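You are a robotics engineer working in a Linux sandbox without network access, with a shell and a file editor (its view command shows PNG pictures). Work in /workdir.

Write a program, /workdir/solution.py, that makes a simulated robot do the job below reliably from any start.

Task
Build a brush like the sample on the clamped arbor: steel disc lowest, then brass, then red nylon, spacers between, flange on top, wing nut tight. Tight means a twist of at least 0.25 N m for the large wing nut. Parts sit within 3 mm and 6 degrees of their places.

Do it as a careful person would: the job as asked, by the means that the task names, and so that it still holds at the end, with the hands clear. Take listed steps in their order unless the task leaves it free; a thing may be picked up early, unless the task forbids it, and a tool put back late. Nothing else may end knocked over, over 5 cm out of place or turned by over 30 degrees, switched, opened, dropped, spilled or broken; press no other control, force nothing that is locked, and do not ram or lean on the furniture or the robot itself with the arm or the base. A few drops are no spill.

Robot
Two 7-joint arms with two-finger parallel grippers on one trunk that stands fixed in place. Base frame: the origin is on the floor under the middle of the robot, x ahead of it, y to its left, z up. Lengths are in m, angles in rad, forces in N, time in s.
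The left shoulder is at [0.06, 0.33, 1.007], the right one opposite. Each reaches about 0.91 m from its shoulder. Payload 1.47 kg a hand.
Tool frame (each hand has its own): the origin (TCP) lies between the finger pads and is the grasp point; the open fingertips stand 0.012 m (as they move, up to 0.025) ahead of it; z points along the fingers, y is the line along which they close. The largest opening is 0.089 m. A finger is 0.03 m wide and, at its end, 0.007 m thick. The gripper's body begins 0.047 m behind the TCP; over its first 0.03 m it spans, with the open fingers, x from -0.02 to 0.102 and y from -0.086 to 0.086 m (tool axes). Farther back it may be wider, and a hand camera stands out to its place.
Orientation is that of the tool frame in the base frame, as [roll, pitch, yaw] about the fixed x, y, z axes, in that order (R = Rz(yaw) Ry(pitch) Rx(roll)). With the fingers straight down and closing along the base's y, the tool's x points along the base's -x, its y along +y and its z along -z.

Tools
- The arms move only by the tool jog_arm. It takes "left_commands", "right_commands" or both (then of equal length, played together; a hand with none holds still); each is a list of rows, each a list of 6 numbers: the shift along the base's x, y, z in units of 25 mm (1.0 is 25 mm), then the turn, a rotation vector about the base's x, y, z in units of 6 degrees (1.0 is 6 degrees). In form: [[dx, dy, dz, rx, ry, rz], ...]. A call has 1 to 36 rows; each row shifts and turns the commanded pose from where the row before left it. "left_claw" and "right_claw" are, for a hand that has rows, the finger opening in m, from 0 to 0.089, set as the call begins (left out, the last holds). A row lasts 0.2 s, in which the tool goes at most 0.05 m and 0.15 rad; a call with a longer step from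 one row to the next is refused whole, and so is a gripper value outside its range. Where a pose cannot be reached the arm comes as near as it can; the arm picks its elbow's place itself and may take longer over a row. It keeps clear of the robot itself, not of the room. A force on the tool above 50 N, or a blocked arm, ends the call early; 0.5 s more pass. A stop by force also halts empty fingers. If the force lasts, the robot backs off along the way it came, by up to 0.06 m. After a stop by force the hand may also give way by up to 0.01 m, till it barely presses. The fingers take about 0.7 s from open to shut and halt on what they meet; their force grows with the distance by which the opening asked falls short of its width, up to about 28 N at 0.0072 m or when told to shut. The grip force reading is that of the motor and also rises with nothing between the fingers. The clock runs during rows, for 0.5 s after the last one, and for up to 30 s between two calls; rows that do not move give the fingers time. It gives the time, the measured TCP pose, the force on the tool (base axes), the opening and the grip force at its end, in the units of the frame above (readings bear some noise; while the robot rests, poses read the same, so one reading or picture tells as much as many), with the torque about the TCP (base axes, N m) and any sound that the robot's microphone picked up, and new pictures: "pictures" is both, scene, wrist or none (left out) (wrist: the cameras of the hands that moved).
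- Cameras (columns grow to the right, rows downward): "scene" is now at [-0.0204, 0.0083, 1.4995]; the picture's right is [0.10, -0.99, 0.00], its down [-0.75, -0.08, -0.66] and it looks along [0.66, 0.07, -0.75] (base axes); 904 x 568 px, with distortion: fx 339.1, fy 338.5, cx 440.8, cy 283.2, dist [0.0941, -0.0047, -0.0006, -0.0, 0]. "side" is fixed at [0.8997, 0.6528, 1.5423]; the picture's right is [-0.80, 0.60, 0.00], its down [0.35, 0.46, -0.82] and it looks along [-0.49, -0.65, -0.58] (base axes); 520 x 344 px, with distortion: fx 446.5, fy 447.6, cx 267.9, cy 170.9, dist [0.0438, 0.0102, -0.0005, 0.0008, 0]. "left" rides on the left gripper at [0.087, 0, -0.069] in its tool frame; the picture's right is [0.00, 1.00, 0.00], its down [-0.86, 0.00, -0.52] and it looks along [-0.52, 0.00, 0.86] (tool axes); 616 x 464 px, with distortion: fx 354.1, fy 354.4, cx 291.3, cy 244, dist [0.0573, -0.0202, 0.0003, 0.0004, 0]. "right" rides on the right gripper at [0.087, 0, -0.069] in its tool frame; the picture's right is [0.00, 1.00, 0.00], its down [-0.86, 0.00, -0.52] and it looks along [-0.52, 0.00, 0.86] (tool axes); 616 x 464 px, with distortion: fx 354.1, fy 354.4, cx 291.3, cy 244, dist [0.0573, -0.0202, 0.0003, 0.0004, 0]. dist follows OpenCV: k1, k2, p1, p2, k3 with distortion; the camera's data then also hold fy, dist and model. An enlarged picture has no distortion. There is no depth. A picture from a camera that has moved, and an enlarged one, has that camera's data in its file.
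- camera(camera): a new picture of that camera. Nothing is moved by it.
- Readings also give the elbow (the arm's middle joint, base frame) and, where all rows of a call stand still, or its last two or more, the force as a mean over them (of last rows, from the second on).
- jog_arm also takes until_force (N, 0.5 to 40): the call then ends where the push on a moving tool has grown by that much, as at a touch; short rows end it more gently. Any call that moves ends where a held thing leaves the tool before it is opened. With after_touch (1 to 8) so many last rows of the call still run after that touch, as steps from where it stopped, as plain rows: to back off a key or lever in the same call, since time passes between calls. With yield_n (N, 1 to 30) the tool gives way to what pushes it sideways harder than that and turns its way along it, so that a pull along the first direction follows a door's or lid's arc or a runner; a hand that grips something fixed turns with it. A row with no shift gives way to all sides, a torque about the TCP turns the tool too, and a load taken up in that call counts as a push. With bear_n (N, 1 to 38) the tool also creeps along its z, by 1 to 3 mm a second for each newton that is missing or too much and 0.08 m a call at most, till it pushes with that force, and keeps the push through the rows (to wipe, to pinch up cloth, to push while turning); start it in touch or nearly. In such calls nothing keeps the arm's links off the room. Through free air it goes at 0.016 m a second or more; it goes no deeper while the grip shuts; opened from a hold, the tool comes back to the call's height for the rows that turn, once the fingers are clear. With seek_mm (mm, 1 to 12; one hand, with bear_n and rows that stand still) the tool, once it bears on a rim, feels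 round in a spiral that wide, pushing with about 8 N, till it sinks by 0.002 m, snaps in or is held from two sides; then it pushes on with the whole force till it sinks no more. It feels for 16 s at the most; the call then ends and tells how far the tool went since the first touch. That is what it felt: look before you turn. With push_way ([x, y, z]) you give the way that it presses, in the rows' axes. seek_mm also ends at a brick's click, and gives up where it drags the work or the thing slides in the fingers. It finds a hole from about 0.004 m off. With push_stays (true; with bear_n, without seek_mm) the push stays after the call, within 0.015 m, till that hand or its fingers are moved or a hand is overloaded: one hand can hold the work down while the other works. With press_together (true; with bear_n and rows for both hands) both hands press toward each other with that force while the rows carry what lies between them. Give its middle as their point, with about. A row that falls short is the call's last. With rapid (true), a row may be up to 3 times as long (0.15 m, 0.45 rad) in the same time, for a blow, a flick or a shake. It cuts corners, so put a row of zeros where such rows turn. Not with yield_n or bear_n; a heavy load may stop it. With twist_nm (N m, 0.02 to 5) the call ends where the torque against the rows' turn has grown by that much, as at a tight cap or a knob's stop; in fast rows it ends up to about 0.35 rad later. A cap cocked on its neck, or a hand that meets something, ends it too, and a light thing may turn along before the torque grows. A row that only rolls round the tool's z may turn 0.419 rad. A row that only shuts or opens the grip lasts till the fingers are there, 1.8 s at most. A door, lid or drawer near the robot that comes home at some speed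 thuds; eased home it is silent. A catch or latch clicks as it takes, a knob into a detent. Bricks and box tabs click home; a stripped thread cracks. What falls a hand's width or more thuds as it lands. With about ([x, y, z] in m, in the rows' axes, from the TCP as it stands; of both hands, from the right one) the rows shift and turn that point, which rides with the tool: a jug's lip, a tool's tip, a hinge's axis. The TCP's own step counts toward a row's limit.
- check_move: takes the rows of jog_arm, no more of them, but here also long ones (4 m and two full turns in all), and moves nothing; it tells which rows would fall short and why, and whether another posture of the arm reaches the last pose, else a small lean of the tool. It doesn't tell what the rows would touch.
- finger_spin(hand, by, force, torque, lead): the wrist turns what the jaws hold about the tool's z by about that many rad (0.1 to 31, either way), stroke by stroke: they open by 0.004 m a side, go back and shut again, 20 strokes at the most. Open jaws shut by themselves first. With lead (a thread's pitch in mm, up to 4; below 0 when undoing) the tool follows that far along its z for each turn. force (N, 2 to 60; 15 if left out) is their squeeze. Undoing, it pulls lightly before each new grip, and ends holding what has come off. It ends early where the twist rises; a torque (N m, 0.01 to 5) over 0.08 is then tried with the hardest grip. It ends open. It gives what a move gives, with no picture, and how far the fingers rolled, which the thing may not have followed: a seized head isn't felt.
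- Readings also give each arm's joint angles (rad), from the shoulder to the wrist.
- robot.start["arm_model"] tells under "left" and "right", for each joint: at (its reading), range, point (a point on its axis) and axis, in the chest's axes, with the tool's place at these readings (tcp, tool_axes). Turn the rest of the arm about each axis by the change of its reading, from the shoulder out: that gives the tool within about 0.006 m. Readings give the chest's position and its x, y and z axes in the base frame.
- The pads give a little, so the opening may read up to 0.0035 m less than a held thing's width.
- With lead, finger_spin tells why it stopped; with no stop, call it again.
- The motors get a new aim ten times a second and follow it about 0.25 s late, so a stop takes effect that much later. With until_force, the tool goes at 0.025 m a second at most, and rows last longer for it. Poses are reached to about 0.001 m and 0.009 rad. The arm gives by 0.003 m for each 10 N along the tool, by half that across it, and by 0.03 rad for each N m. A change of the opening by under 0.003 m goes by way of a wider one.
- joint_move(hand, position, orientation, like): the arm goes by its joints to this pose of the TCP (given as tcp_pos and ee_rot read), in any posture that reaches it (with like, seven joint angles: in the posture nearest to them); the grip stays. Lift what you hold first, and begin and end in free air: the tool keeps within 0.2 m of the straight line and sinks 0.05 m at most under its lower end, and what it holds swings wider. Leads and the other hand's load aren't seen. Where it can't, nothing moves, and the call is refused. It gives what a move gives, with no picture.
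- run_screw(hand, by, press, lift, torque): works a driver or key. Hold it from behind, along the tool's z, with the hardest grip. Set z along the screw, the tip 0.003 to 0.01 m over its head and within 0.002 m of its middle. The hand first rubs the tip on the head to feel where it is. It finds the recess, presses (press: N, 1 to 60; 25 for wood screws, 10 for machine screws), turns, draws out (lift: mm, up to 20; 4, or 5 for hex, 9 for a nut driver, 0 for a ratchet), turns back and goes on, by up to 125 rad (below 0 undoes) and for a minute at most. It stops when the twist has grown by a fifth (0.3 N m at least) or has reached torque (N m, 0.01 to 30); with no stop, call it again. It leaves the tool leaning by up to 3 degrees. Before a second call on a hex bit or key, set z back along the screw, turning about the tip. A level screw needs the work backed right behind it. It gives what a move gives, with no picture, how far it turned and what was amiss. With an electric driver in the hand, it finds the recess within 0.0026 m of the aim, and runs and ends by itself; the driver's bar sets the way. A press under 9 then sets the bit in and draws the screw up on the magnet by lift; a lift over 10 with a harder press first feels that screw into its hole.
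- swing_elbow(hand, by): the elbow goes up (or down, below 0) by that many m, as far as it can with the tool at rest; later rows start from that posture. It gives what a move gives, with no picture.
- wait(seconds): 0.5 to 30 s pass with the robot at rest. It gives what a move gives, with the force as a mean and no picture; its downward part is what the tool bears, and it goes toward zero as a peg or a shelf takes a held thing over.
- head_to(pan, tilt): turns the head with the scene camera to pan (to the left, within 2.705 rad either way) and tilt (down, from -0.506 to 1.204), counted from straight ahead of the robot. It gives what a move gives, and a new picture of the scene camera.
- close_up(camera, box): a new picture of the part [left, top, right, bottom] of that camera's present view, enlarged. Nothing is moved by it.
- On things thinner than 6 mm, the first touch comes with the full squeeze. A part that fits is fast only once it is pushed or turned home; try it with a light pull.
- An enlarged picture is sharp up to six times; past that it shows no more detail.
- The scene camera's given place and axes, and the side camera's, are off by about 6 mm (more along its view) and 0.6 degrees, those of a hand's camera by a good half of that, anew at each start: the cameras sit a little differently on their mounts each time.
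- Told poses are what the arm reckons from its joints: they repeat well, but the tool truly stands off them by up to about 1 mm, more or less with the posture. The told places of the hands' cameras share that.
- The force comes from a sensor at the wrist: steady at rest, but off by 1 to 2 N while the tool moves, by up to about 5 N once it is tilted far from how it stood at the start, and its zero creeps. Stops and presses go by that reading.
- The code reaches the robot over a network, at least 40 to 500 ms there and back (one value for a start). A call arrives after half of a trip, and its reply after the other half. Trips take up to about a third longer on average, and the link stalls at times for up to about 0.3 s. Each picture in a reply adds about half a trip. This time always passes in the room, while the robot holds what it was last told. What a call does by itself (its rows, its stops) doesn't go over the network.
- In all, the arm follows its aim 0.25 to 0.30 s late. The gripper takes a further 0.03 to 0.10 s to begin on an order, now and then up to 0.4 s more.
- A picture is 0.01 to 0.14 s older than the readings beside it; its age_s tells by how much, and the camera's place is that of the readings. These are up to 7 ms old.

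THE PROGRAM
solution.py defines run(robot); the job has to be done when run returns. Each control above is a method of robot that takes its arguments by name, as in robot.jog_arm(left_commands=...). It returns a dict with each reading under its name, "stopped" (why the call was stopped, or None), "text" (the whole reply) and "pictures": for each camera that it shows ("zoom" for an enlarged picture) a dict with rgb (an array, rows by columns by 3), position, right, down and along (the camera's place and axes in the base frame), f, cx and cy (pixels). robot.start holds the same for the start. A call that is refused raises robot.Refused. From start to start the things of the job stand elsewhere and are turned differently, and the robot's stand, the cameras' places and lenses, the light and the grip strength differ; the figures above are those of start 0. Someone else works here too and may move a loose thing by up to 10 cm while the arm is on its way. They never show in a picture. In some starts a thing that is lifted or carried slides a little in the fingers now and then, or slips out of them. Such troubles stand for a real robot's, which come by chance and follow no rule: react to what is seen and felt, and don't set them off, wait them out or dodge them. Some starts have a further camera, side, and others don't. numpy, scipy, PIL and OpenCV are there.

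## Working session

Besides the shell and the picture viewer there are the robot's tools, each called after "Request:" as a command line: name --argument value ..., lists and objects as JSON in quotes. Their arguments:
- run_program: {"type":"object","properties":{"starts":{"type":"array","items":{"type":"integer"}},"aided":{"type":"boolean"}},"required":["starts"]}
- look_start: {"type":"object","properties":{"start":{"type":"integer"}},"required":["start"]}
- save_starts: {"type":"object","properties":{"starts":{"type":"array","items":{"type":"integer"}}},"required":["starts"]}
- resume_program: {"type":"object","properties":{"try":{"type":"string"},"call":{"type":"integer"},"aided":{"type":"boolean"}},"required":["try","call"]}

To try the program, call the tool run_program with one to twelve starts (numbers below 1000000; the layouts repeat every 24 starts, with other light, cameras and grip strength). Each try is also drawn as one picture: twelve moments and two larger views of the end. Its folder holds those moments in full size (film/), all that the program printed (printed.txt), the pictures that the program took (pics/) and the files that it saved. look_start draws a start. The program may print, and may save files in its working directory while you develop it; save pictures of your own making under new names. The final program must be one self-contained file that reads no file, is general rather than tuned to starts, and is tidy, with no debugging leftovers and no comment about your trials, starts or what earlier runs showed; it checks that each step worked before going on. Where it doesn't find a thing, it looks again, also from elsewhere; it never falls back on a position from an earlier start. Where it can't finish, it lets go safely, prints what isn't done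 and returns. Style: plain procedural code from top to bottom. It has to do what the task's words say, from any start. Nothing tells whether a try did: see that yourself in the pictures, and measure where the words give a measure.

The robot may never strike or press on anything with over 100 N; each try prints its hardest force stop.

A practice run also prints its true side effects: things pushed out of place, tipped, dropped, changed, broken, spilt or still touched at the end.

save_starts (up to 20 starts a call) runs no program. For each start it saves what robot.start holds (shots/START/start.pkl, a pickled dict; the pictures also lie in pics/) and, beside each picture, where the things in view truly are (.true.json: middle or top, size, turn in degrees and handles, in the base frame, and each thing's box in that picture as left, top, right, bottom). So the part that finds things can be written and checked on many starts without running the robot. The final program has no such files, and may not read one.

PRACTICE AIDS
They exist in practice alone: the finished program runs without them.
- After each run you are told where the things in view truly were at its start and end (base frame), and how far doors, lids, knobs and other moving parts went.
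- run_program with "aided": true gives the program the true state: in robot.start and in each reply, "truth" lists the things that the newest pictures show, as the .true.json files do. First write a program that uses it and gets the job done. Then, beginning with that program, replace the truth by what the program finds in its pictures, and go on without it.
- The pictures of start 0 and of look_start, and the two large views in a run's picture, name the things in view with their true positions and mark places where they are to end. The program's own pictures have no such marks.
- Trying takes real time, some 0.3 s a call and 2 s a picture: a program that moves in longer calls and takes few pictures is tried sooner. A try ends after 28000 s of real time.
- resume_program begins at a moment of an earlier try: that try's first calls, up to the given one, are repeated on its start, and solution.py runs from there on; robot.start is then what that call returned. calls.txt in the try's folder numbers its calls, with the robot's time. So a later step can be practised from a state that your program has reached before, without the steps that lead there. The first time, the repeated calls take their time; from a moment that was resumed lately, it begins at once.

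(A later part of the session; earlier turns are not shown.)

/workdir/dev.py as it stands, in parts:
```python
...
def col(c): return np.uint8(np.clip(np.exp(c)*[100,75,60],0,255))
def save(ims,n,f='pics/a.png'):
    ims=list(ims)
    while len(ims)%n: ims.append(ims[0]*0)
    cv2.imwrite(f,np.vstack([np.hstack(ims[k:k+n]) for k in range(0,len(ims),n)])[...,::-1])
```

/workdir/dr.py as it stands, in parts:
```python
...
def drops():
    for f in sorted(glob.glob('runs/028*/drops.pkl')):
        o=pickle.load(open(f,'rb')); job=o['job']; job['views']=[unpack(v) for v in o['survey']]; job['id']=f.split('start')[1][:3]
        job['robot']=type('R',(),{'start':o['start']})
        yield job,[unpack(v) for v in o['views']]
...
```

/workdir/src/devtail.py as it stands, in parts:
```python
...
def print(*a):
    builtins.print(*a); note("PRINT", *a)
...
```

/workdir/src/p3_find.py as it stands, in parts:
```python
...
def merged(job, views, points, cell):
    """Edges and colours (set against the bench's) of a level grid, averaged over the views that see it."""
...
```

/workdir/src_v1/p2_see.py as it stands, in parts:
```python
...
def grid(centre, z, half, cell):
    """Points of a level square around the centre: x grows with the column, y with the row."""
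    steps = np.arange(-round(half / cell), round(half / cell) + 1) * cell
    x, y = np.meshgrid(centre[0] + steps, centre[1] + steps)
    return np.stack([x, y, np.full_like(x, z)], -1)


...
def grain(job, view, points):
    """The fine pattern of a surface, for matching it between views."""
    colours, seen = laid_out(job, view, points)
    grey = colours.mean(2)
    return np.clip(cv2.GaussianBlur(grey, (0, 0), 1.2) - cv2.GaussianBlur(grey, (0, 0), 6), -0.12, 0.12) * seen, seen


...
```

```bash
cd /workdir && cat src/p5_pick.py src/p6_build.py
```

```text
# ---------------------------------------------------------------- taking and laying down

def hand_blocks(opening):
    """Fingers, linkage, body, back, camera and wrist as boxes in the tool frame: least x, greatest x, |y| and z."""
    return [(-0.0155, 0.0155, opening / 2 + 0.013, fingertip(opening)), (-0.008, 0.008, 0.055 + 0.37 * opening, -0.025),
            (-0.026, 0.036, 0.052, -0.045), (-0.058, 0.0, 0.017, -0.083), (0.0, 0.112, 0.017, -0.064),
            (-0.06, 0.06, 0.06, -0.15)]


def stoop(opening, pitch):
    """How far the fingers' lowest corner lies under the TCP."""
    return fingertip(opening) * np.cos(pitch) + 0.0155 * abs(np.sin(pitch))


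def surroundings(job, views, place, radius):
    """Points on the things around the place; what lies low within the radius is the part itself."""
    cell = 0.002
    points = grid(place, job["bench"] + 0.008, 0.26, cell)
    heights = relief(job, views, points, cell)[0]
    heights[(distance(points, place) < radius) & (heights < 0.015)] = 0
    kept = distance(points, place) < 0.06
    kept[::3, ::3] = True
    tops = np.column_stack([points[kept, :2], heights[kept]])
    return np.vstack([np.minimum(tops[tops[:, 2] > level], [9, 9, level + 0.03]) for level in np.arange(0, 0.13, 0.03)]
                     + [[9, 9, 9]]) + [0, 0, job["bench"]]


def grip_cost(job, hand, things, place, opening, heading, pitch):
    """Grows as the hand, gripping at the place, comes near other things or near the limits of its arm."""
    lean = tipping(heading, pitch)
    position = over_bench(job, place + GRIP_SHIFTS.get(pitch, -0.02) * direction(heading), stoop(opening, pitch))
    x, y, z = attitude(heading, lean).inv().apply(things - position).T
    gaps = [np.max([back - x, x - front, np.abs(y) - side, z - end], 0).min() for back, front, side, end in hand_blocks(opening)]
    wrist_folded = pitch * np.cos(heading - outward(job, hand, place)) > 0.58
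    return (np.exp(-np.array(gaps) / 0.004).sum() + 30 * lean_needed(job, hand, position, lean) + 30 * wrist_folded
            + 0.003 * wrap(heading - middle_heading(job, hand)) ** 2)


def choose_grip(job, hand, kind, view, place, axis, opening):
    """Heading and pitch for taking the part: upright, or so as to turn a toppled one over, unless things are in the way."""
    things = surroundings(job, [view], place, PARTS[kind]["span"] / 2 + 0.007)
    headings = middle_heading(job, hand) + np.arange(-2.7, 2.71, 0.06)
    wings = wing_bearing(job, view, place, 0.0) if kind == "nut" and axis is None else None
    costs = {(heading, pitch): abs(pitch) + 0.5 * (pitch != 0) for heading in headings for pitch in GRIP_SHIFTS if pitch != TURN_FROM}
    for heading, pitch in costs:
        if wings is not None:
            askew = abs(wrap(2 * (heading - wings)) / 2)
            costs[heading, pitch] += askew ** 2 + 30 * (askew > 0.7)
        elif axis is not None:
            costs[heading, pitch] += 0.8 + 0.5 * abs(np.sin(2 * (heading - axis))) + 0.3 * abs(np.sin(heading - axis))
    if axis is not None:
        costs.update({(heading, TURN_FROM): 0.0 for heading in [axis, axis + np.pi][:1 if kind == "nut" else 2]
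                      if abs(wrap(heading - middle_heading(job, hand))) < 2.8})
    for heading, pitch in costs:
        costs[heading, pitch] += grip_cost(job, hand, things, place, opening, heading, pitch)
        costs[heading, pitch] += sum(np.cos(heading - tried) ** 8 for spot, tried, tried_pitch in job["tries"]
                                     if distance(spot, place) < 0.01 and tried_pitch == pitch)
    note("grip", kind, axis, np.array(min(costs, key=costs.get)), min(costs.values()))
    return min(costs, key=costs.get)


def holds(job, hand):
    return abs(reading(job, hand, "grip_width") - job["held"]["width"]) < 0.003


def squeeze(job, hand, width):
    """Closes the fingers hard on something of that width; tells whether they have met it."""
    rest(job, hand, 1, claw=max(0.0, width - 0.02))
    return -0.0035 < reading(job, hand, "grip_width") - width < 0.0015


def touch_down(job, hand, place, heading, pitch, height):
    """Lowers the TCP to a little under that height, slowly at the end, and stops at any touch."""
    if not move(job, hand, over_bench(job, place, height + 0.008), heading, pitch, step=0.005, until_force=4):
        move(job, hand, over_bench(job, place, height - 0.006), heading, pitch, step=0.001, until_force=3)


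def close_look(job, hand, kind, view, place):
    """From just above the part: its exact place, how high it is propped up, and how plainly it shows."""
    near, part = look(job, hand), PARTS[kind]
    circles = [BORE_RADIUS] + part["circles"]
    raised = max(np.arange(0, 0.023, 0.002), key=lambda height: find_circles(
        job, [view, near], place, part["thickness"] + height, circles, 0.005)[1])
    raised *= raised > 0.003
    return raised, *find_circles(job, [near], place, part["thickness"] + raised, circles, 0.005)


def take(job, hand, kind, view, place, axis):
    """Grips the part that the view shows at the place and lifts it."""
    part = PARTS[kind]
    opening = part["opening"] if axis is None else part["span"] + 0.014
    go(job, hand, over_bench(job, place, TRAVEL_HEIGHT), claw=opening)
    heading, pitch = choose_grip(job, hand, kind, view, place, axis, opening)
    first_try = all(distance(spot, place) > 0.01 for spot, _, _ in job["tries"])
    job["tries"].append((place, heading, pitch))
    shift, low = GRIP_SHIFTS[pitch] * direction(heading), stoop(opening, pitch)
    go(job, hand, over_bench(job, place + shift, TRAVEL_HEIGHT), heading, pitch, tolerance=0.002)
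    if move(job, hand, over_bench(job, place + shift, low + 0.035), heading, pitch, step=0.005, until_force=4):
        raise RuntimeError("the hand met something on its way down to the %s part" % kind)

    raised, flat = 0.0, False
    if axis is None:
        raised, spot, plainness = close_look(job, hand, kind, view, place)
        note("close", raised * 1000, (spot - place) * 1000, plainness)
        if plainness < 0.33 and first_try:
            raise RuntimeError("the %s part no longer lies flat under the hand" % kind)
        if kind == "nut" and raised > 0.008:
            rise(job, hand)
            return take(job, hand, kind, view, place, wing_bearing(job, view, place, -0.008) + np.pi / 2)
        place, flat = (place, False) if plainness < 0.33 else (spot, raised == 0)
    go(job, hand, over_bench(job, place + shift, low + 0.033), heading, pitch, tolerance=0.001)
    touch_down(job, hand, place + shift, heading, pitch, low + (raised + 0.006 if raised else 0))
    foot = tool_pose(job, hand)[0][2] - low
    if foot > job["bench"] + raised + (0.005 if flat else 0.013):
        raise RuntimeError("the hand met something on its way down to the %s part" % kind)

    width = part["width"] if axis is None else part["span"]
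    move(job, hand, np.append(place + shift, foot + stoop(width, pitch) + (0.0008 if pitch else 0.0015)), heading, pitch)
    any_width = not flat and pitch != TURN_FROM
    if not squeeze(job, hand, 0 if any_width else width) and not any_width or reading(job, hand, "grip_width") < 0.005:
        raise RuntimeError("the fingers did not close on the %s part" % kind)
    job["held"] = {"kind": kind, "width": reading(job, hand, "grip_width"), "opening": opening, "pitch": pitch,
                   "depth": tool_pose(job, hand)[0][2] - foot, "upright": flat and pitch == 0,
                   "axis": None if axis is None else axis - heading}
    job["parts"] = [entry for entry in job["parts"] if distance(entry[1], place) > 0.008]
    job["tries"] = []
    rise(job, hand)
    if not holds(job, hand):
        raise RuntimeError("the %s part slipped out of the fingers" % kind)


def let_go(job, hand):
    """Opens just enough to free what is held and lifts the hand away."""
    if job["held"] is not None:
        rest(job, hand, 3, claw=job["held"]["opening"])
        job["held"] = None
    rise(job, hand)


def free_spot(job, hand):
    """A bare spot of the bench, away from tall things, that this hand and the building hand both reach."""
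    cell = 0.002
    points = grid(job["arbor"], job["bench"] + 0.005, 0.26, cell)
    heights, seen = relief(job, job["views"], points, cell)
    room, headroom = (cv2.distanceTransform(np.uint8(free), cv2.DIST_L2, 5) * cell
                      for free in (seen & (heights == 0), heights < 0.04))
    merits = np.minimum(room, 0.055) + 0.3 * np.minimum(headroom, 0.11) - 0.03 * distance(points, shoulder(job, hand))
    spots = points[::5, ::5, :2].reshape(-1, 2)[np.argsort(-merits[::5, ::5].ravel())]
    return next(spot for spot in spots if reaches(job, hand, spot) and reaches(job, job["builder"], spot))


def set_aside(job, hand):
    """Lays the held part on a free spot; a toppled one is turned over, or laid ready for that."""
    held, place = job["held"], free_spot(job, hand)
    pitch = TURN_TO if held["pitch"] == TURN_FROM else held["pitch"]
    rise(job, hand)
    go(job, hand, over_bench(job, place, TRAVEL_HEIGHT), middle_heading(job, hand))
    things = surroundings(job, job["views"], place, 0.0)

    def cost(heading):
        wings_off = 0 if held["axis"] is None or pitch == TURN_TO else abs(wrap(heading + held["axis"] - outward(job, hand, place))) - 2.3
        return grip_cost(job, hand, things, place, held["opening"], heading, pitch) + wings_off ** 2

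    heading = min(middle_heading(job, hand) + np.arange(-2.4, 2.41, 0.1), key=cost)
    note("aside", place, heading - outward(job, hand, place), pitch, cost(heading))
    stand = place + GRIP_SHIFTS.get(pitch, -0.02) * direction(heading)
    go(job, hand, over_bench(job, stand, TRAVEL_HEIGHT), heading)
    go(job, hand, over_bench(job, stand, TRAVEL_HEIGHT), heading, pitch)
    touch_down(job, hand, stand, heading, pitch, stoop(held["width"], pitch))
    let_go(job, hand)
    job["parts"].insert(0, (held["kind"], place))


def fetch(job, kind):
    """Gets a part upright into the building hand; one that is far off, hemmed in or toppled is first set aside."""
    for _ in range(5):
        place = seek_part(job, kind)
        hand = job["builder"] if reaches(job, job["builder"], place) else nearer_hand(job, place)
        use_hand(job, hand, place)
        view, place, axis = locate(job, hand, kind, place)
        if reaches(job, hand, place) or hand == nearer_hand(job, place):
            take(job, hand, kind, view, place, axis)
            if hand == job["builder"] and job["held"]["upright"]:
                return
            set_aside(job, hand)
    raise RuntimeError("the %s part cannot be gripped upright" % kind)


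# ---------------------------------------------------------------- building

def held_foot(job, hand):
    """The height of the held part's underside."""
    return tool_pose(job, hand)[0][2] - job["held"]["depth"] - job["bench"]


def lower_to(job, hand, place, heading, foot, step):
    """Lowers the held part until its underside is at that height or it meets something."""
    move(job, hand, over_bench(job, place, foot + job["held"]["depth"]), heading, step=step, until_force=4)
    if not holds(job, hand):
        raise RuntimeError("the %s part slipped out of the fingers" % job["held"]["kind"])


def aim_bore(job, hand, heading):
    """Looks at the held part and brings its bore over the shaft; returns where the hand then stands."""
    kind, depth = job["held"]["kind"], job["held"]["depth"]
    go(job, hand, over_bench(job, job["arbor"], SHAFT_TOP + depth + 0.02), heading)
    position, _, lean = tool_pose(job, hand)
    top = held_foot(job, hand) + PARTS[kind]["thickness"]
    bore, plainness = find_circles(job, [look(job, hand)], position, top, [BORE_RADIUS] + PARTS[kind]["circles"], 0.012)
    if plainness < 0.18 or not holds(job, hand):
        raise RuntimeError("the %s part does not sit straight in the fingers" % kind)
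    offset = attitude(heading, lean).inv().apply(over_bench(job, bore, top) - position)
    note("held", kind, offset * 1000, plainness, depth * 1000)
    place = job["arbor"] - attitude(heading, lean).apply(offset * [1, 0, 1])[:2]
    go(job, hand, over_bench(job, place, SHAFT_TOP + depth + 0.01), heading, tolerance=0.0007)
    return place


def thread_on(job, hand):
    """Lowers the held part onto the shaft until it rests; the hand feels for the way where it catches."""
    kind = job["held"]["kind"]
    go(job, hand, over_bench(job, job["arbor"], TRAVEL_HEIGHT), middle_heading(job, hand))
    heading = middle_heading(job, hand)
    for _ in range(3):
        lower_to(job, hand, aim_bore(job, hand, heading), heading, SHAFT_TOP - 0.012, 0.0015)
        slid = held_foot(job, hand) - SHAFT_TOP
        note("tip", kind, slid * 1000)
        if not 0.001 < slid < 0.009:
            break
        job["held"]["depth"] += slid + 0.001

    seat = SHAFT_TOP - 0.006 if kind == "nut" else stack_top(job)
    for _ in range(4):
        if seat + 0.0025 < held_foot(job, hand) < SHAFT_TOP - 0.0035:
            lower_to(job, hand, tool_pose(job, hand)[0], heading, seat - 0.004, 0.003)
        caught = held_foot(job, hand)
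        note("seat", kind, (caught - seat) * 1000)
        if caught < seat + 0.0025:
            return
        rest(job, hand, 4, bear_n=4, seek_mm=5)
        note("seek", (held_foot(job, hand) - seat) * 1000)
        if held_foot(job, hand) > SHAFT_TOP - 0.0035:
            raise RuntimeError("the %s part does not go onto the shaft" % kind)
        if held_foot(job, hand) > caught - 0.002:
            return


def feel_top(job, hand, heading):
    """Presses lightly on the stack, a fingertip on either side of the shaft; returns the stack's height."""
    opening = 0.014
    tip = fingertip(opening)
    rise(job, hand)
    go(job, hand, over_bench(job, job["arbor"], TRAVEL_HEIGHT), heading, claw=opening)
    go(job, hand, over_bench(job, job["arbor"], SHAFT_TOP + tip + 0.025), heading, tolerance=0.0007)
    move(job, hand, over_bench(job, job["arbor"], stack_top(job) + tip + 0.001), heading, step=0.003, until_force=4)
    height = tool_pose(job, hand)[0][2] - tip - job["bench"]
    note("felt", (height - stack_top(job)) * 1000)
    rise(job, hand)
    return height


def recover(job):
    """Leaves whatever the working hand still holds where it is safe, and lifts the hand."""
    hand, held = job["hand"], job["held"]
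    if held is not None and holds(job, hand):
        on_shaft = np.linalg.norm(tool_pose(job, hand)[0][:2] - job["arbor"]) < 0.02
        if not (on_shaft and held_foot(job, hand) < SHAFT_TOP - 0.0035):
            set_aside(job, hand)
    elif held is not None:
        job["parts"].append((held["kind"], tool_pose(job, hand)[0][:2]))
    elif reading(job, hand, "gripper_force") > 5:
        rest(job, hand, 3, claw=min(reading(job, hand, "grip_width") + 0.014, OPEN))
    let_go(job, hand)


def put_on(job, kind):
    """One try at bringing a part from the bench onto the shaft; tells whether it may have got there."""
    carried = False
    try:
        fetch(job, kind)
        carried = True
        thread_on(job, job["builder"])
        let_go(job, job["builder"])
    except RuntimeError as setback:
        print("Setback:", setback)
        recover(job)
    return carried


def add_part(job, kind):
    """Puts a disc, a spacer or the flange on, until the stack has grown by its thickness."""
    hand = job["builder"]
    for _ in range(10):
        if put_on(job, kind):
            growth = feel_top(job, hand, middle_heading(job, hand)) - stack_top(job)
            if abs(growth - PARTS[kind]["thickness"]) < 0.003:
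                job["built"].append(kind)
                return
            if growth > 0.005:
                raise RuntimeError("the %s part does not lie flat on the stack" % kind)
    raise RuntimeError("the %s part could not be put on" % kind)


# ---------------------------------------------------------------- the wing nut

def feel_nut(job, hand):
    """The height of the nut's foot on the shaft, or None; the hand is left above it, in line with its wings."""
    view = look_down(job, hand, job["arbor"])
    wings = wing_bearing(job, view, job["arbor"], stack_top(job) + 0.005)
    go(job, hand, over_bench(job, job["arbor"], TRAVEL_HEIGHT))
    middle = middle_heading(job, hand)
    note("wings", np.degrees(wings))
    foot = feel_top(job, hand, middle + wrap(2 * (wings - middle - 1)) / 2 + 1) - PARTS["nut"]["thickness"]
    return foot if foot > stack_top(job) - 0.004 else None


def regrip_nut(job, hand, foot, heading):
    """Opens past the wings, turns the hand to the heading and grips the hub, centred on the shaft."""
    rest(job, hand, 1, claw=0.062)
    go(job, hand, over_bench(job, job["arbor"], foot + NUT_DEPTH), heading, tolerance=0.0006)
    if not squeeze(job, hand, PARTS["nut"]["width"]):
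        raise RuntimeError("the fingers did not close on the nut's hub")


def turn_nut(job, hand, angle, drop=0.0, pause=0, **options):
    """Turns the gripped nut clockwise; tells whether the turn was stopped."""
    count = int(abs(angle) / 0.2) + 1
    return jog(job, hand, [[0, 0, -drop / count, 0, 0, -angle / count]] * count + [[0] * 6] * pause, **options)


def run_nut_down(job, hand, foot):
    """Screws the nut down by half turns, pressing it into the thread at first, until it meets the flange."""
    middle = middle_heading(job, hand)
    for stroke in range(26):
        turn = wrap(tool_pose(job, hand)[1] - middle)
        turn += np.pi * (turn < -0.6)
        regrip_nut(job, hand, foot, middle + turn)
        angle = turn + 0.85
        if stroke < 3 and foot > SHAFT_TOP - 0.009:
            turn_nut(job, hand, angle, bear_n=4)
            foot -= THREAD_PITCH * angle / (2 * np.pi)
            note("pressed", (foot - stack_top(job)) * 1000, (tool_pose(job, hand)[0][2] - NUT_DEPTH - job["bench"] - stack_top(job)) * 1000)
            continue
        drop = min(THREAD_PITCH * angle / (2 * np.pi), foot - stack_top(job) + 0.0005)
        stopped = turn_nut(job, hand, angle, drop, twist_nm=0.12)
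        foot -= drop
        note("stroke", (foot - stack_top(job)) * 1000, stopped)
        if stopped and foot < stack_top(job) + 0.003:
            return
    raise RuntimeError("the wing nut does not come down onto the flange")


def tighten_nut(job, hand):
    """Turns on in small steps until the twist, averaged over the last of them, is well past tight."""
    twists, middle = [], middle_heading(job, hand)
    while len(twists) < 4 or np.mean(twists[-4:]) < FINAL_TWIST:
        if len(twists) > 120:
            raise RuntimeError("the wing nut does not get tight")
        position, heading, _ = tool_pose(job, hand)
        if wrap(heading - middle) < -2.7:
            regrip_nut(job, hand, position[2] - NUT_DEPTH - job["bench"], heading + np.pi)
        turn_nut(job, hand, 0.06, pause=3)
        twists.append(reading(job, hand, "ft_torque")[2])
    note("twists", np.round(twists, 2))
    turn_nut(job, hand, -0.14, pause=2)
    rest(job, hand, 1, claw=0.062)
    rise(job, hand)


def add_nut(job):
    """Sets the wing nut on the shaft and screws it on, until it is tight and sits on the flange."""
    hand, foot, tight = job["builder"], None, False
    for _ in range(14):
        if foot is None and not put_on(job, "nut"):
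            continue
        if foot is not None:
            try:
                rest(job, hand, 1, claw=0.062)
                move(job, hand, over_bench(job, job["arbor"], foot + NUT_DEPTH + 0.002), step=0.005, until_force=4)
                run_nut_down(job, hand, foot)
                tighten_nut(job, hand)
                tight = True
            except RuntimeError as setback:
                print("Setback:", setback)
                recover(job)
        foot = feel_nut(job, hand)
        if tight and foot is not None and foot < stack_top(job) + 0.003:
            job["built"].append("nut")
            return
    raise RuntimeError("the wing nut could not be screwed on")


def run(robot):
    job = {"robot": robot, "reading": robot.start, "hand": None, "views": [], "mount": {}, "bench_for": {},
           "parts": [], "tries": [], "held": None, "built": []}
    try:
        survey(job)
        for kind in STACK:
            add_part(job, kind)
        add_nut(job)
        print("The brush is built and its wing nut is tight.")
    except (RuntimeError, LookupError, robot.Refused) as failure:
        print("Not done: %s. Still missing: %s." % (failure, ", ".join((STACK + ["tight nut"])[len(job["built"]):])))
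    try:
        if job["hand"] is not None:
            recover(job)
            park(job, job["hand"])
    except (RuntimeError, robot.Refused) as failure:
        print("The hand could not be taken clear:", failure)
```

```bash
cd /workdir && cat src/devtail.py src/x_common.py src/x_drop.py dr.py t5.py t6.py; ls runs | tail -30; ls
```

```text
import pickle, builtins, sys, traceback
np.set_printoptions(precision=2, suppress=True, linewidth=200)
DEV = {"n": 0, "job": None, "truth": {}, "all": []}
def note(*a):
    a = [round(float(x), 2) if isinstance(x, (float, np.floating)) else x for x in a]
    builtins.print("[%d]" % DEV["n"], *a, file=open("log.txt", "a"))
def print(*a):
    builtins.print(*a); note("PRINT", *a)
_survey, _look, _run = survey, look, run
def survey(job):
    DEV["job"] = job; _survey(job)
    note("survey", job["builder"], job["bench"] * 1000, job["arbor"] * 1000, [k for k, _ in job["parts"]])
def look(job, hand):
    v = _look(job, hand)
    DEV["all"].append(dict(v, rgb=None, seen=None, n=DEV["n"], by=sys._getframe(1).f_code.co_name, truth=DEV.get("last"), bench=job["bench"], held=job["held"],
                           mount=job["mount"].get(hand), pose=tool_pose(job, hand), jpg=cv2.imencode(".png", v["rgb"])[1], mask=cv2.imencode(".png", v["seen"])[1]))
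    return v
class Spy:
    def __init__(self, robot): self.r = robot
    def __getattr__(self, name):
        f = getattr(self.r, name)
        if name in ("start", "Refused"): return f
        def call(**k):
            DEV["n"] += 1
            r = f(**k)
            if r.get("truth") is not None: DEV["last"] = r["truth"]
            h = "left" if "left_commands" in k or k.get("hand") == "left" else "right"
            if name not in ("camera", "close_up", "check_move"):
                extra = [l[:170] for l in r["text"].split("\n") if not l.startswith(("left_", "right_", "right j", "left j", "chest", "head", "time"))]
                builtins.print(DEV["n"], sys._getframe(3).f_code.co_name, h[0], r["time"], r[h + "_tcp_pos"], r[h + "_ee_rot"], "F", r[h + "_force"], "Tz", r[h + "_ft_torque"][2], "w", r[h + "_grip_width"], "q", r[h + "_joint angles"],
                               {a: b for a, b in k.items() if "commands" not in a}, extra, file=open("moves.txt", "a"))
            return r
        return call
def run(robot):
    try: _run(Spy(robot))
    finally:
        job = DEV["job"]
        pickle.dump(dict({k: v for k, v in job.items() if k not in ("robot", "reading", "views")}, all=DEV["all"], start={k: v for k, v in robot.start.items() if k != "pictures"}), open("dev.pkl", "wb"))


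import pickle
np.set_printoptions(precision=4, suppress=True, linewidth=200)
def note(*a): pass
def resumed(robot, run):
    j = pickle.load(open("/workdir/runs/%s/dev.pkl" % run, "rb")) if False else STATE
    class R:
        def __getattr__(self, n): return j["start"] if n == "start" else getattr(robot, n)
    job = dict(j, robot=R(), reading=robot.wait(seconds=.5), views=[], held=None)
    return job
def tr(job, name="wing"):
    return [(t["centre"], t["yaw"], t["tilt"]) for t in job["reading"].get("truth", []) if name in t["name"]]
def st(job, h, tag=""):
    r = job["reading"]; print(tag, r[h + "_tcp_pos"], r[h + "_force"], r[h + "_grip_width"], r[h + "_gripper_force"], tr(job), r["stopped"] and r["stopped"][:50])


import pickle
np.set_printoptions(precision=3, suppress=True, linewidth=200)
def note(*a): pass
KEY={'steel brush disc':'steel','brass brush disc':'brass','nylon brush disc':'nylon','arbor spacer':'spacer','clamping flange':'flange','large wing nut':'nut'}
def pack(job,v,truth): return dict(v,rgb=None,seen=None,jpg=cv2.imencode(".png",v["rgb"])[1],mask=cv2.imencode(".png",v["seen"])[1],truth=truth)
def run(robot):
    job = {"robot": robot, "reading": robot.start, "hand": None, "views": [], "mount": {}, "bench_for": {}, "parts": [], "blocked": [], "held": None, "built": []}
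    survey(job); h=job["builder"]
    rng=np.random.default_rng(int(job["arbor"][0]*1e6)%1000)
    out={"survey":[pack(job,v,None) for v in job["views"]],"views":[],"job":{k:v for k,v in job.items() if k not in("robot","reading","views")},"start":{k:v for k,v in robot.start.items() if k!="pictures"}}
    def see(p,height=TRAVEL_HEIGHT):
        v=look_down(job,h,p,height); t=[t for t in robot.wait(seconds=.5)["truth"] if t["name"] in KEY]
        out["views"].append(pack(job,v,t)); return v,t
    for trial in range(16):
        try:
            v,T=see(job["arbor"],.26)
            T=[t for t in T if t["centre"][2]<.875 and t["centre"][2]>.8 and np.hypot(*(t["centre"][:2]-job["arbor"]))>(.095 if t["tilt"]>5 and t["tilt"]<175 else .056) and reaches(job,h,np.array(t["centre"][:2]))]
            w=np.array([{"nut":6,"spacer":1.5,"flange":2}.get(KEY[t["name"]],.7) for t in T]); t=T[rng.choice(len(T),p=w/w.sum())]
            kind=KEY[t["name"]]; p=np.array(t["centre"][:2])
            v=look_down(job,h,p); go(job,h,over_bench(job,p,.19))
            op=PARTS[kind]["opening"]
            if kind=="nut" and t["tilt"]>5:
                op=.062; m=middle_heading(job,h); hd=m+wrap(2*(np.radians(t["yaw"])+np.pi/2-m))/2
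            else: hd=choose_heading(job,h,v,p,kind)
            go(job,h,over_bench(job,p,.19),hd,claw=op)
            move(job,h,over_bench(job,p,fingertip(op)+.002),hd,step=.005,until_force=4)
            rest(job,h,1,claw=0); rise(job,h)
            near=rng.random()<(.4 if kind=="nut" else .9)
            q=job["arbor"]+direction(rng.uniform(0,6.28))*(rng.uniform(.006,.045) if near else rng.uniform(.06,.12))
            go(job,h,over_bench(job,q,.19),middle_heading(job,h)+rng.uniform(-2,2),rng.uniform(-.3,.3),tolerance=.02)
            rest(job,h,8,claw=.07)
            v,T2=see(job["arbor"],.26)
            new=[u for u in T2 if u["name"]==t["name"]]
            u=min(new,key=lambda u:np.hypot(*(u["centre"][:2]-q))) if new else None
            print(kind,"near" if near else "far",np.round(np.hypot(*(q-job["arbor"])),3),"->",u and (u["centre"],u["tilt"],round(float(np.hypot(*(u["centre"][:2]-job["arbor"]))),3),round(float(np.hypot(*(u["centre"][:2]-q))),3)))
            if u and 5<u["tilt"]<175 or u and u["centre"][2]>.862:
                see(np.array(u["centre"][:2])); see(np.array(u["centre"][:2])+.1*direction(rng.uniform(0,6.28)),.24)
        except Exception as e:
            print("err",repr(e)[:80]); rest(job,h,3,claw=.07); rise(job,h)
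    pickle.dump(out,open("drops.pkl","wb"))
from dev import *
def unpack(v): return dict(v,rgb=cv2.imdecode(v['jpg'],1),seen=cv2.imdecode(v['mask'],0))
def drops():
    for f in sorted(glob.glob('runs/028*/drops.pkl')):
        o=pickle.load(open(f,'rb')); job=o['job']; job['views']=[unpack(v) for v in o['survey']]; job['id']=f.split('start')[1][:3]
        job['robot']=type('R',(),{'start':o['start']})
        yield job,[unpack(v) for v in o['views']]
def odd(t): return .8<t['centre'][2] and (5<t['tilt']<175 or t['centre'][2]>.862 or (t['tilt']>5 and 'wing' in t['name']))
from dr import *
LYING_NUT=[(-0.0, 0.0), (-0.003, 0.0095), (0.005, 0.014), (0.0065, 0.019), (0.005, 0.0222), (-0.0005, 0.0237), (-0.0095, 0.0155), (-0.0125, 0.0095), (-0.016, 0.005)]
def side_shape(kind, angle, cell):
    part = PARTS[kind]
    half = np.array(LYING_NUT if kind == "nut" else [(part["thickness"] / 2, part["width"] / 2), (-part["thickness"] / 2, part["width"] / 2)])
    corners = np.vstack([half, half[::-1] * [1, -1]]) @ [direction(angle), direction(angle + np.pi / 2)]
    size = round(0.031 / cell)
    shape = cv2.fillPoly(np.zeros((2 * size + 1,) * 2, np.uint8), [np.int32((corners / cell + size) * 16)], 255, cv2.LINE_AA, 4)
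    return cv2.GaussianBlur(np.float32(shape) / 255, (0, 0), 0.0006 / cell)
def weighted(image, weights): return cv2.filter2D(np.float32(image), -1, np.float32(weights), borderType=cv2.BORDER_CONSTANT)
def find_toppled(job, view, kind, n=3):
    cell = 0.001
    points = grid(view["position"], job["bench"] + 0.007, 0.18, cell)
    edges, colours, _ = merged(job, [view], points, cell)
    red, yellow = colours[..., 0] - colours[..., 1], colours[..., 1] - colours[..., 2]
    own = {"nylon": red > 0.2, "brass": yellow > 0.2}.get(kind, np.abs(red + 0.22) < 0.15)
    best=0;arg=0;A=0;B=0
    for angle in np.arange(0, 2 * np.pi if kind=="nut" else np.pi, 0.1):
        shape = side_shape(kind, angle, cell)
        rim = (np.gradient(shape, axis=1) + 1j * np.gradient(shape, axis=0)) ** 2
        rim /= np.abs(rim).sum()
        a = (weighted(edges.real, rim.real) + weighted(edges.imag, rim.imag)); b= weighted(own, shape / shape.sum())-weighted(own, (c:=cv2.dilate(shape,np.ones((9,9)))-cv2.dilate(shape,np.ones((3,3))))/c.sum())*.5
        s=np.maximum(a,0)*np.maximum(b,0)
        m=s>best; arg=np.where(m,angle,arg); A=np.where(m,a,A); B=np.where(m,b,B); best=np.maximum(best,s)
    best=np.float32(best*(np.linalg.norm(points[..., :2] - job["arbor"], axis=2) < 0.365)); out=[]
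    for _ in range(n):
        r,c=np.unravel_index(best.argmax(),best.shape); out.append((best[r,c],points[r,c,:2],arg[r,c],A[r,c],B[r,c])); cv2.circle(best,(int(c),int(r)),25,0,-1)
    return out
if __name__=="__main__":
  FP=[];t0=time.time();N=0
  for job,V in drops():
    seen=set()
    for i,v in enumerate(V):
        T=v['truth']; key=str([(t['centre'],t['tilt']) for t in T if 60<t['tilt']<150])+str(np.round(v['position'],2))
        if key in seen: continue
        seen.add(key)
        for kind in ('nut','spacer','flange','nylon','steel','brass'):
            tt=[t for t in T if KEY[t['name']]==kind and 60<t['tilt']<150 and t['centre'][2]>.8]
            R=find_toppled(job,v,kind); N+=1
            for t in tt:
                d=np.hypot(*(v['position'][:2]-t['centre'][:2]))
                hit=[r for r in R if np.hypot(*(r[1]-t['centre'][:2]))<.016]
                if d<.16: print(job['id'],i,kind,t['tilt'],'off %.2f'%d,hit and (np.round([hit[0][0],*hit[0][3:]],2),np.round((hit[0][1]-t['centre'][:2])@[[np.cos(hit[0][2]),-np.sin(hit[0][2])],[np.sin(hit[0][2]),np.cos(hit[0][2])]]*1000,1),round(np.degrees(wrap(2*(hit[0][2]+np.pi/2-np.radians(t['yaw'])))/2))))
            for r in R:
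                if not any(np.hypot(*(r[1]-t['centre'][:2]))<.025 for t in tt):
                    P=grid(r[1],job['bench']+.008,.04,.0005); im=np.ascontiguousarray(sample(v['rgb'],project(job,v,P)[0])[::-1])
                    cv2.putText(im,f"{kind} {r[0]:.2f} {r[3]:.2f} {r[4]:.2f}",(3,14),0,.4,(255,255,0),1); FP.append((r[0],kind,im))
  print((time.time()-t0)/N)
  ims=[]
  for kind in ('nut','spacer','flange','steel','nylon','brass'): ims+=[f[2] for f in sorted([f for f in FP if f[1]==kind],key=lambda f:-f[0])[:20:2]]
  save(ims,10)
from dr import *
ims=[];done=set()
for job,V in drops():
    job['tries']=[]
    cases={}
    for v in V:
        for t in v['truth']:
            if odd(t) or (t['centre'][2]>.8 and np.hypot(*(t['centre'][:2]-job['arbor']))<.052):
                k=(t['name'],tuple(np.round(t['centre'],2)),t['tilt']//5); d=np.hypot(*(v['position'][:2]-t['centre'][:2]))+v['position'][2]*.1
                if k not in cases or d<cases[k][0]: cases[k]=(d,v,t)
    for d,v,t in list(cases.values())[-3:]:
        job['parts']=[]; f=note_parts(job,v)
        P=grid(t['centre'],job['bench']+.008,.26,.002); H,_=relief(job,[v],P,.002)
        im=np.ascontiguousarray(sample(v['rgb'],project(job,v,P)[0]))
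        for lo,c in ((.005,(0,255,0)),(.015,(0,255,255)),(.04,(255,0,255)),(.1,(255,255,255))):
            cv2.drawContours(im,cv2.findContours(np.uint8(H>lo),cv2.RETR_LIST,cv2.CHAIN_APPROX_NONE)[0],-1,c,1)
        ims.append(im[::-1])
    P=grid(job['arbor'],job['bench']+.005,.26,.002); job['parts']=[]; H,seen=relief(job,job['views'],P,.002)
    im=col(merged(job,job['views'],P,.002)[1])
    for lo,c in ((.005,(0,255,0)),(.015,(0,255,255)),(.04,(255,0,255)),(.1,(255,255,255))):
        cv2.drawContours(im,cv2.findContours(np.uint8(H>lo),cv2.RETR_LIST,cv2.CHAIN_APPROX_NONE)[0],-1,c,1)
    s=(free_spot(job,job['builder'])-P[0,0,:2])/.002; cv2.circle(im,(int(s[0]),int(s[1])),13,(255,255,0),1)
    ims.append(im[::-1])
save(ims,6)
018_start136
018_start138
018_start139
018_start141
018_start142
019_start120
020_start120
020_start138
021_start138
022_start145
022_start147
022_start151
022_start154
022_start156
022_start158
022_start160
022_start163
022_start165
022_start166
023_start156
024_start156
025_start160
026_start160
027_start160
028_start168
028_start170
028_start173
028_start175
028_start182
028_start187
cal0.pkl
cal_try.py
dev.py
dr.py
dv.py
exp_base.py
geo.py
geo2.py
jv.py
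lib.py
mk.sh
mkx.sh
mont.py
pics
pk.py
runs
shots
sil.py
solution.py
src
src_v1
start0
summ.py
t1.py
t2.py
t3.py
t4.py
t5.py
t6.py
```

```bash
cd /workdir && cat dev.py && cat > t7.py <<'EOF'
from dr import *
ims=[]
for job,V in drops():
    P=grid(job['arbor'],job['bench'],.26,.002); job['parts']=[]
    t0=time.time()
    patterns, seen = np.array([grain(job, view, P) for view in job["views"]]).swapaxes(0,1)
    own=(patterns**2).sum(0)
    ag=cv2.blur(patterns.sum(0)**2-own,(15,15))/(cv2.blur(own*(seen.sum(0)-1),(15,15))+1e-9)
    print(time.time()-t0,len(job['views']))
    im=col(merged(job,job['views'],P,.002)[1])
    ims.append(im[::-1]); ims.append(np.uint8(np.clip(np.dstack([ag,ag,(ag>.3)*1.])*255,0,255))[::-1])
save(ims,4)
EOF
python3 t7.py
```

```text
import pickle,sys,time,glob,os
exec(''.join(open(f).read() for f in sorted(glob.glob('/workdir/src/p[0-9]*.py'))))
def note(*a): pass
np.set_printoptions(precision=4,suppress=True,linewidth=200)
def jobs(pat='runs/018_start*'):
    for d in sorted(glob.glob(pat)):
        if os.path.exists(d+'/job.pkl'):
            job=pickle.load(open(d+'/job.pkl','rb')); job['id']=d.split('start')[-1]
            job['robot']=type('R',(),{'start':job.get('start')})
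            yield job
KEY={'steel brush disc':'steel','brass brush disc':'brass','nylon brush disc':'nylon','arbor spacer':'spacer','clamping flange':'flange','large wing nut':'nut'}
def parts(job): return [(KEY[t['name']],np.array(t['centre'][:2]),t['yaw']) for t in job['truth'] if t['name'] in KEY]
def grey(a): return np.repeat(np.uint8(np.clip(a,0,1)*255)[...,None],3,2)
def col(c): return np.uint8(np.clip(np.exp(c)*[100,75,60],0,255))
def save(ims,n,f='pics/a.png'):
    ims=list(ims)
    while len(ims)%n: ims.append(ims[0]*0)
    cv2.imwrite(f,np.vstack([np.hstack(ims[k:k+n]) for k in range(0,len(ims),n)])[...,::-1])
0.04434823989868164 9
0.03630256652832031 9
0.03615736961364746 9
0.03634524345397949 9
0.03682398796081543 9
0.03586006164550781 9
```

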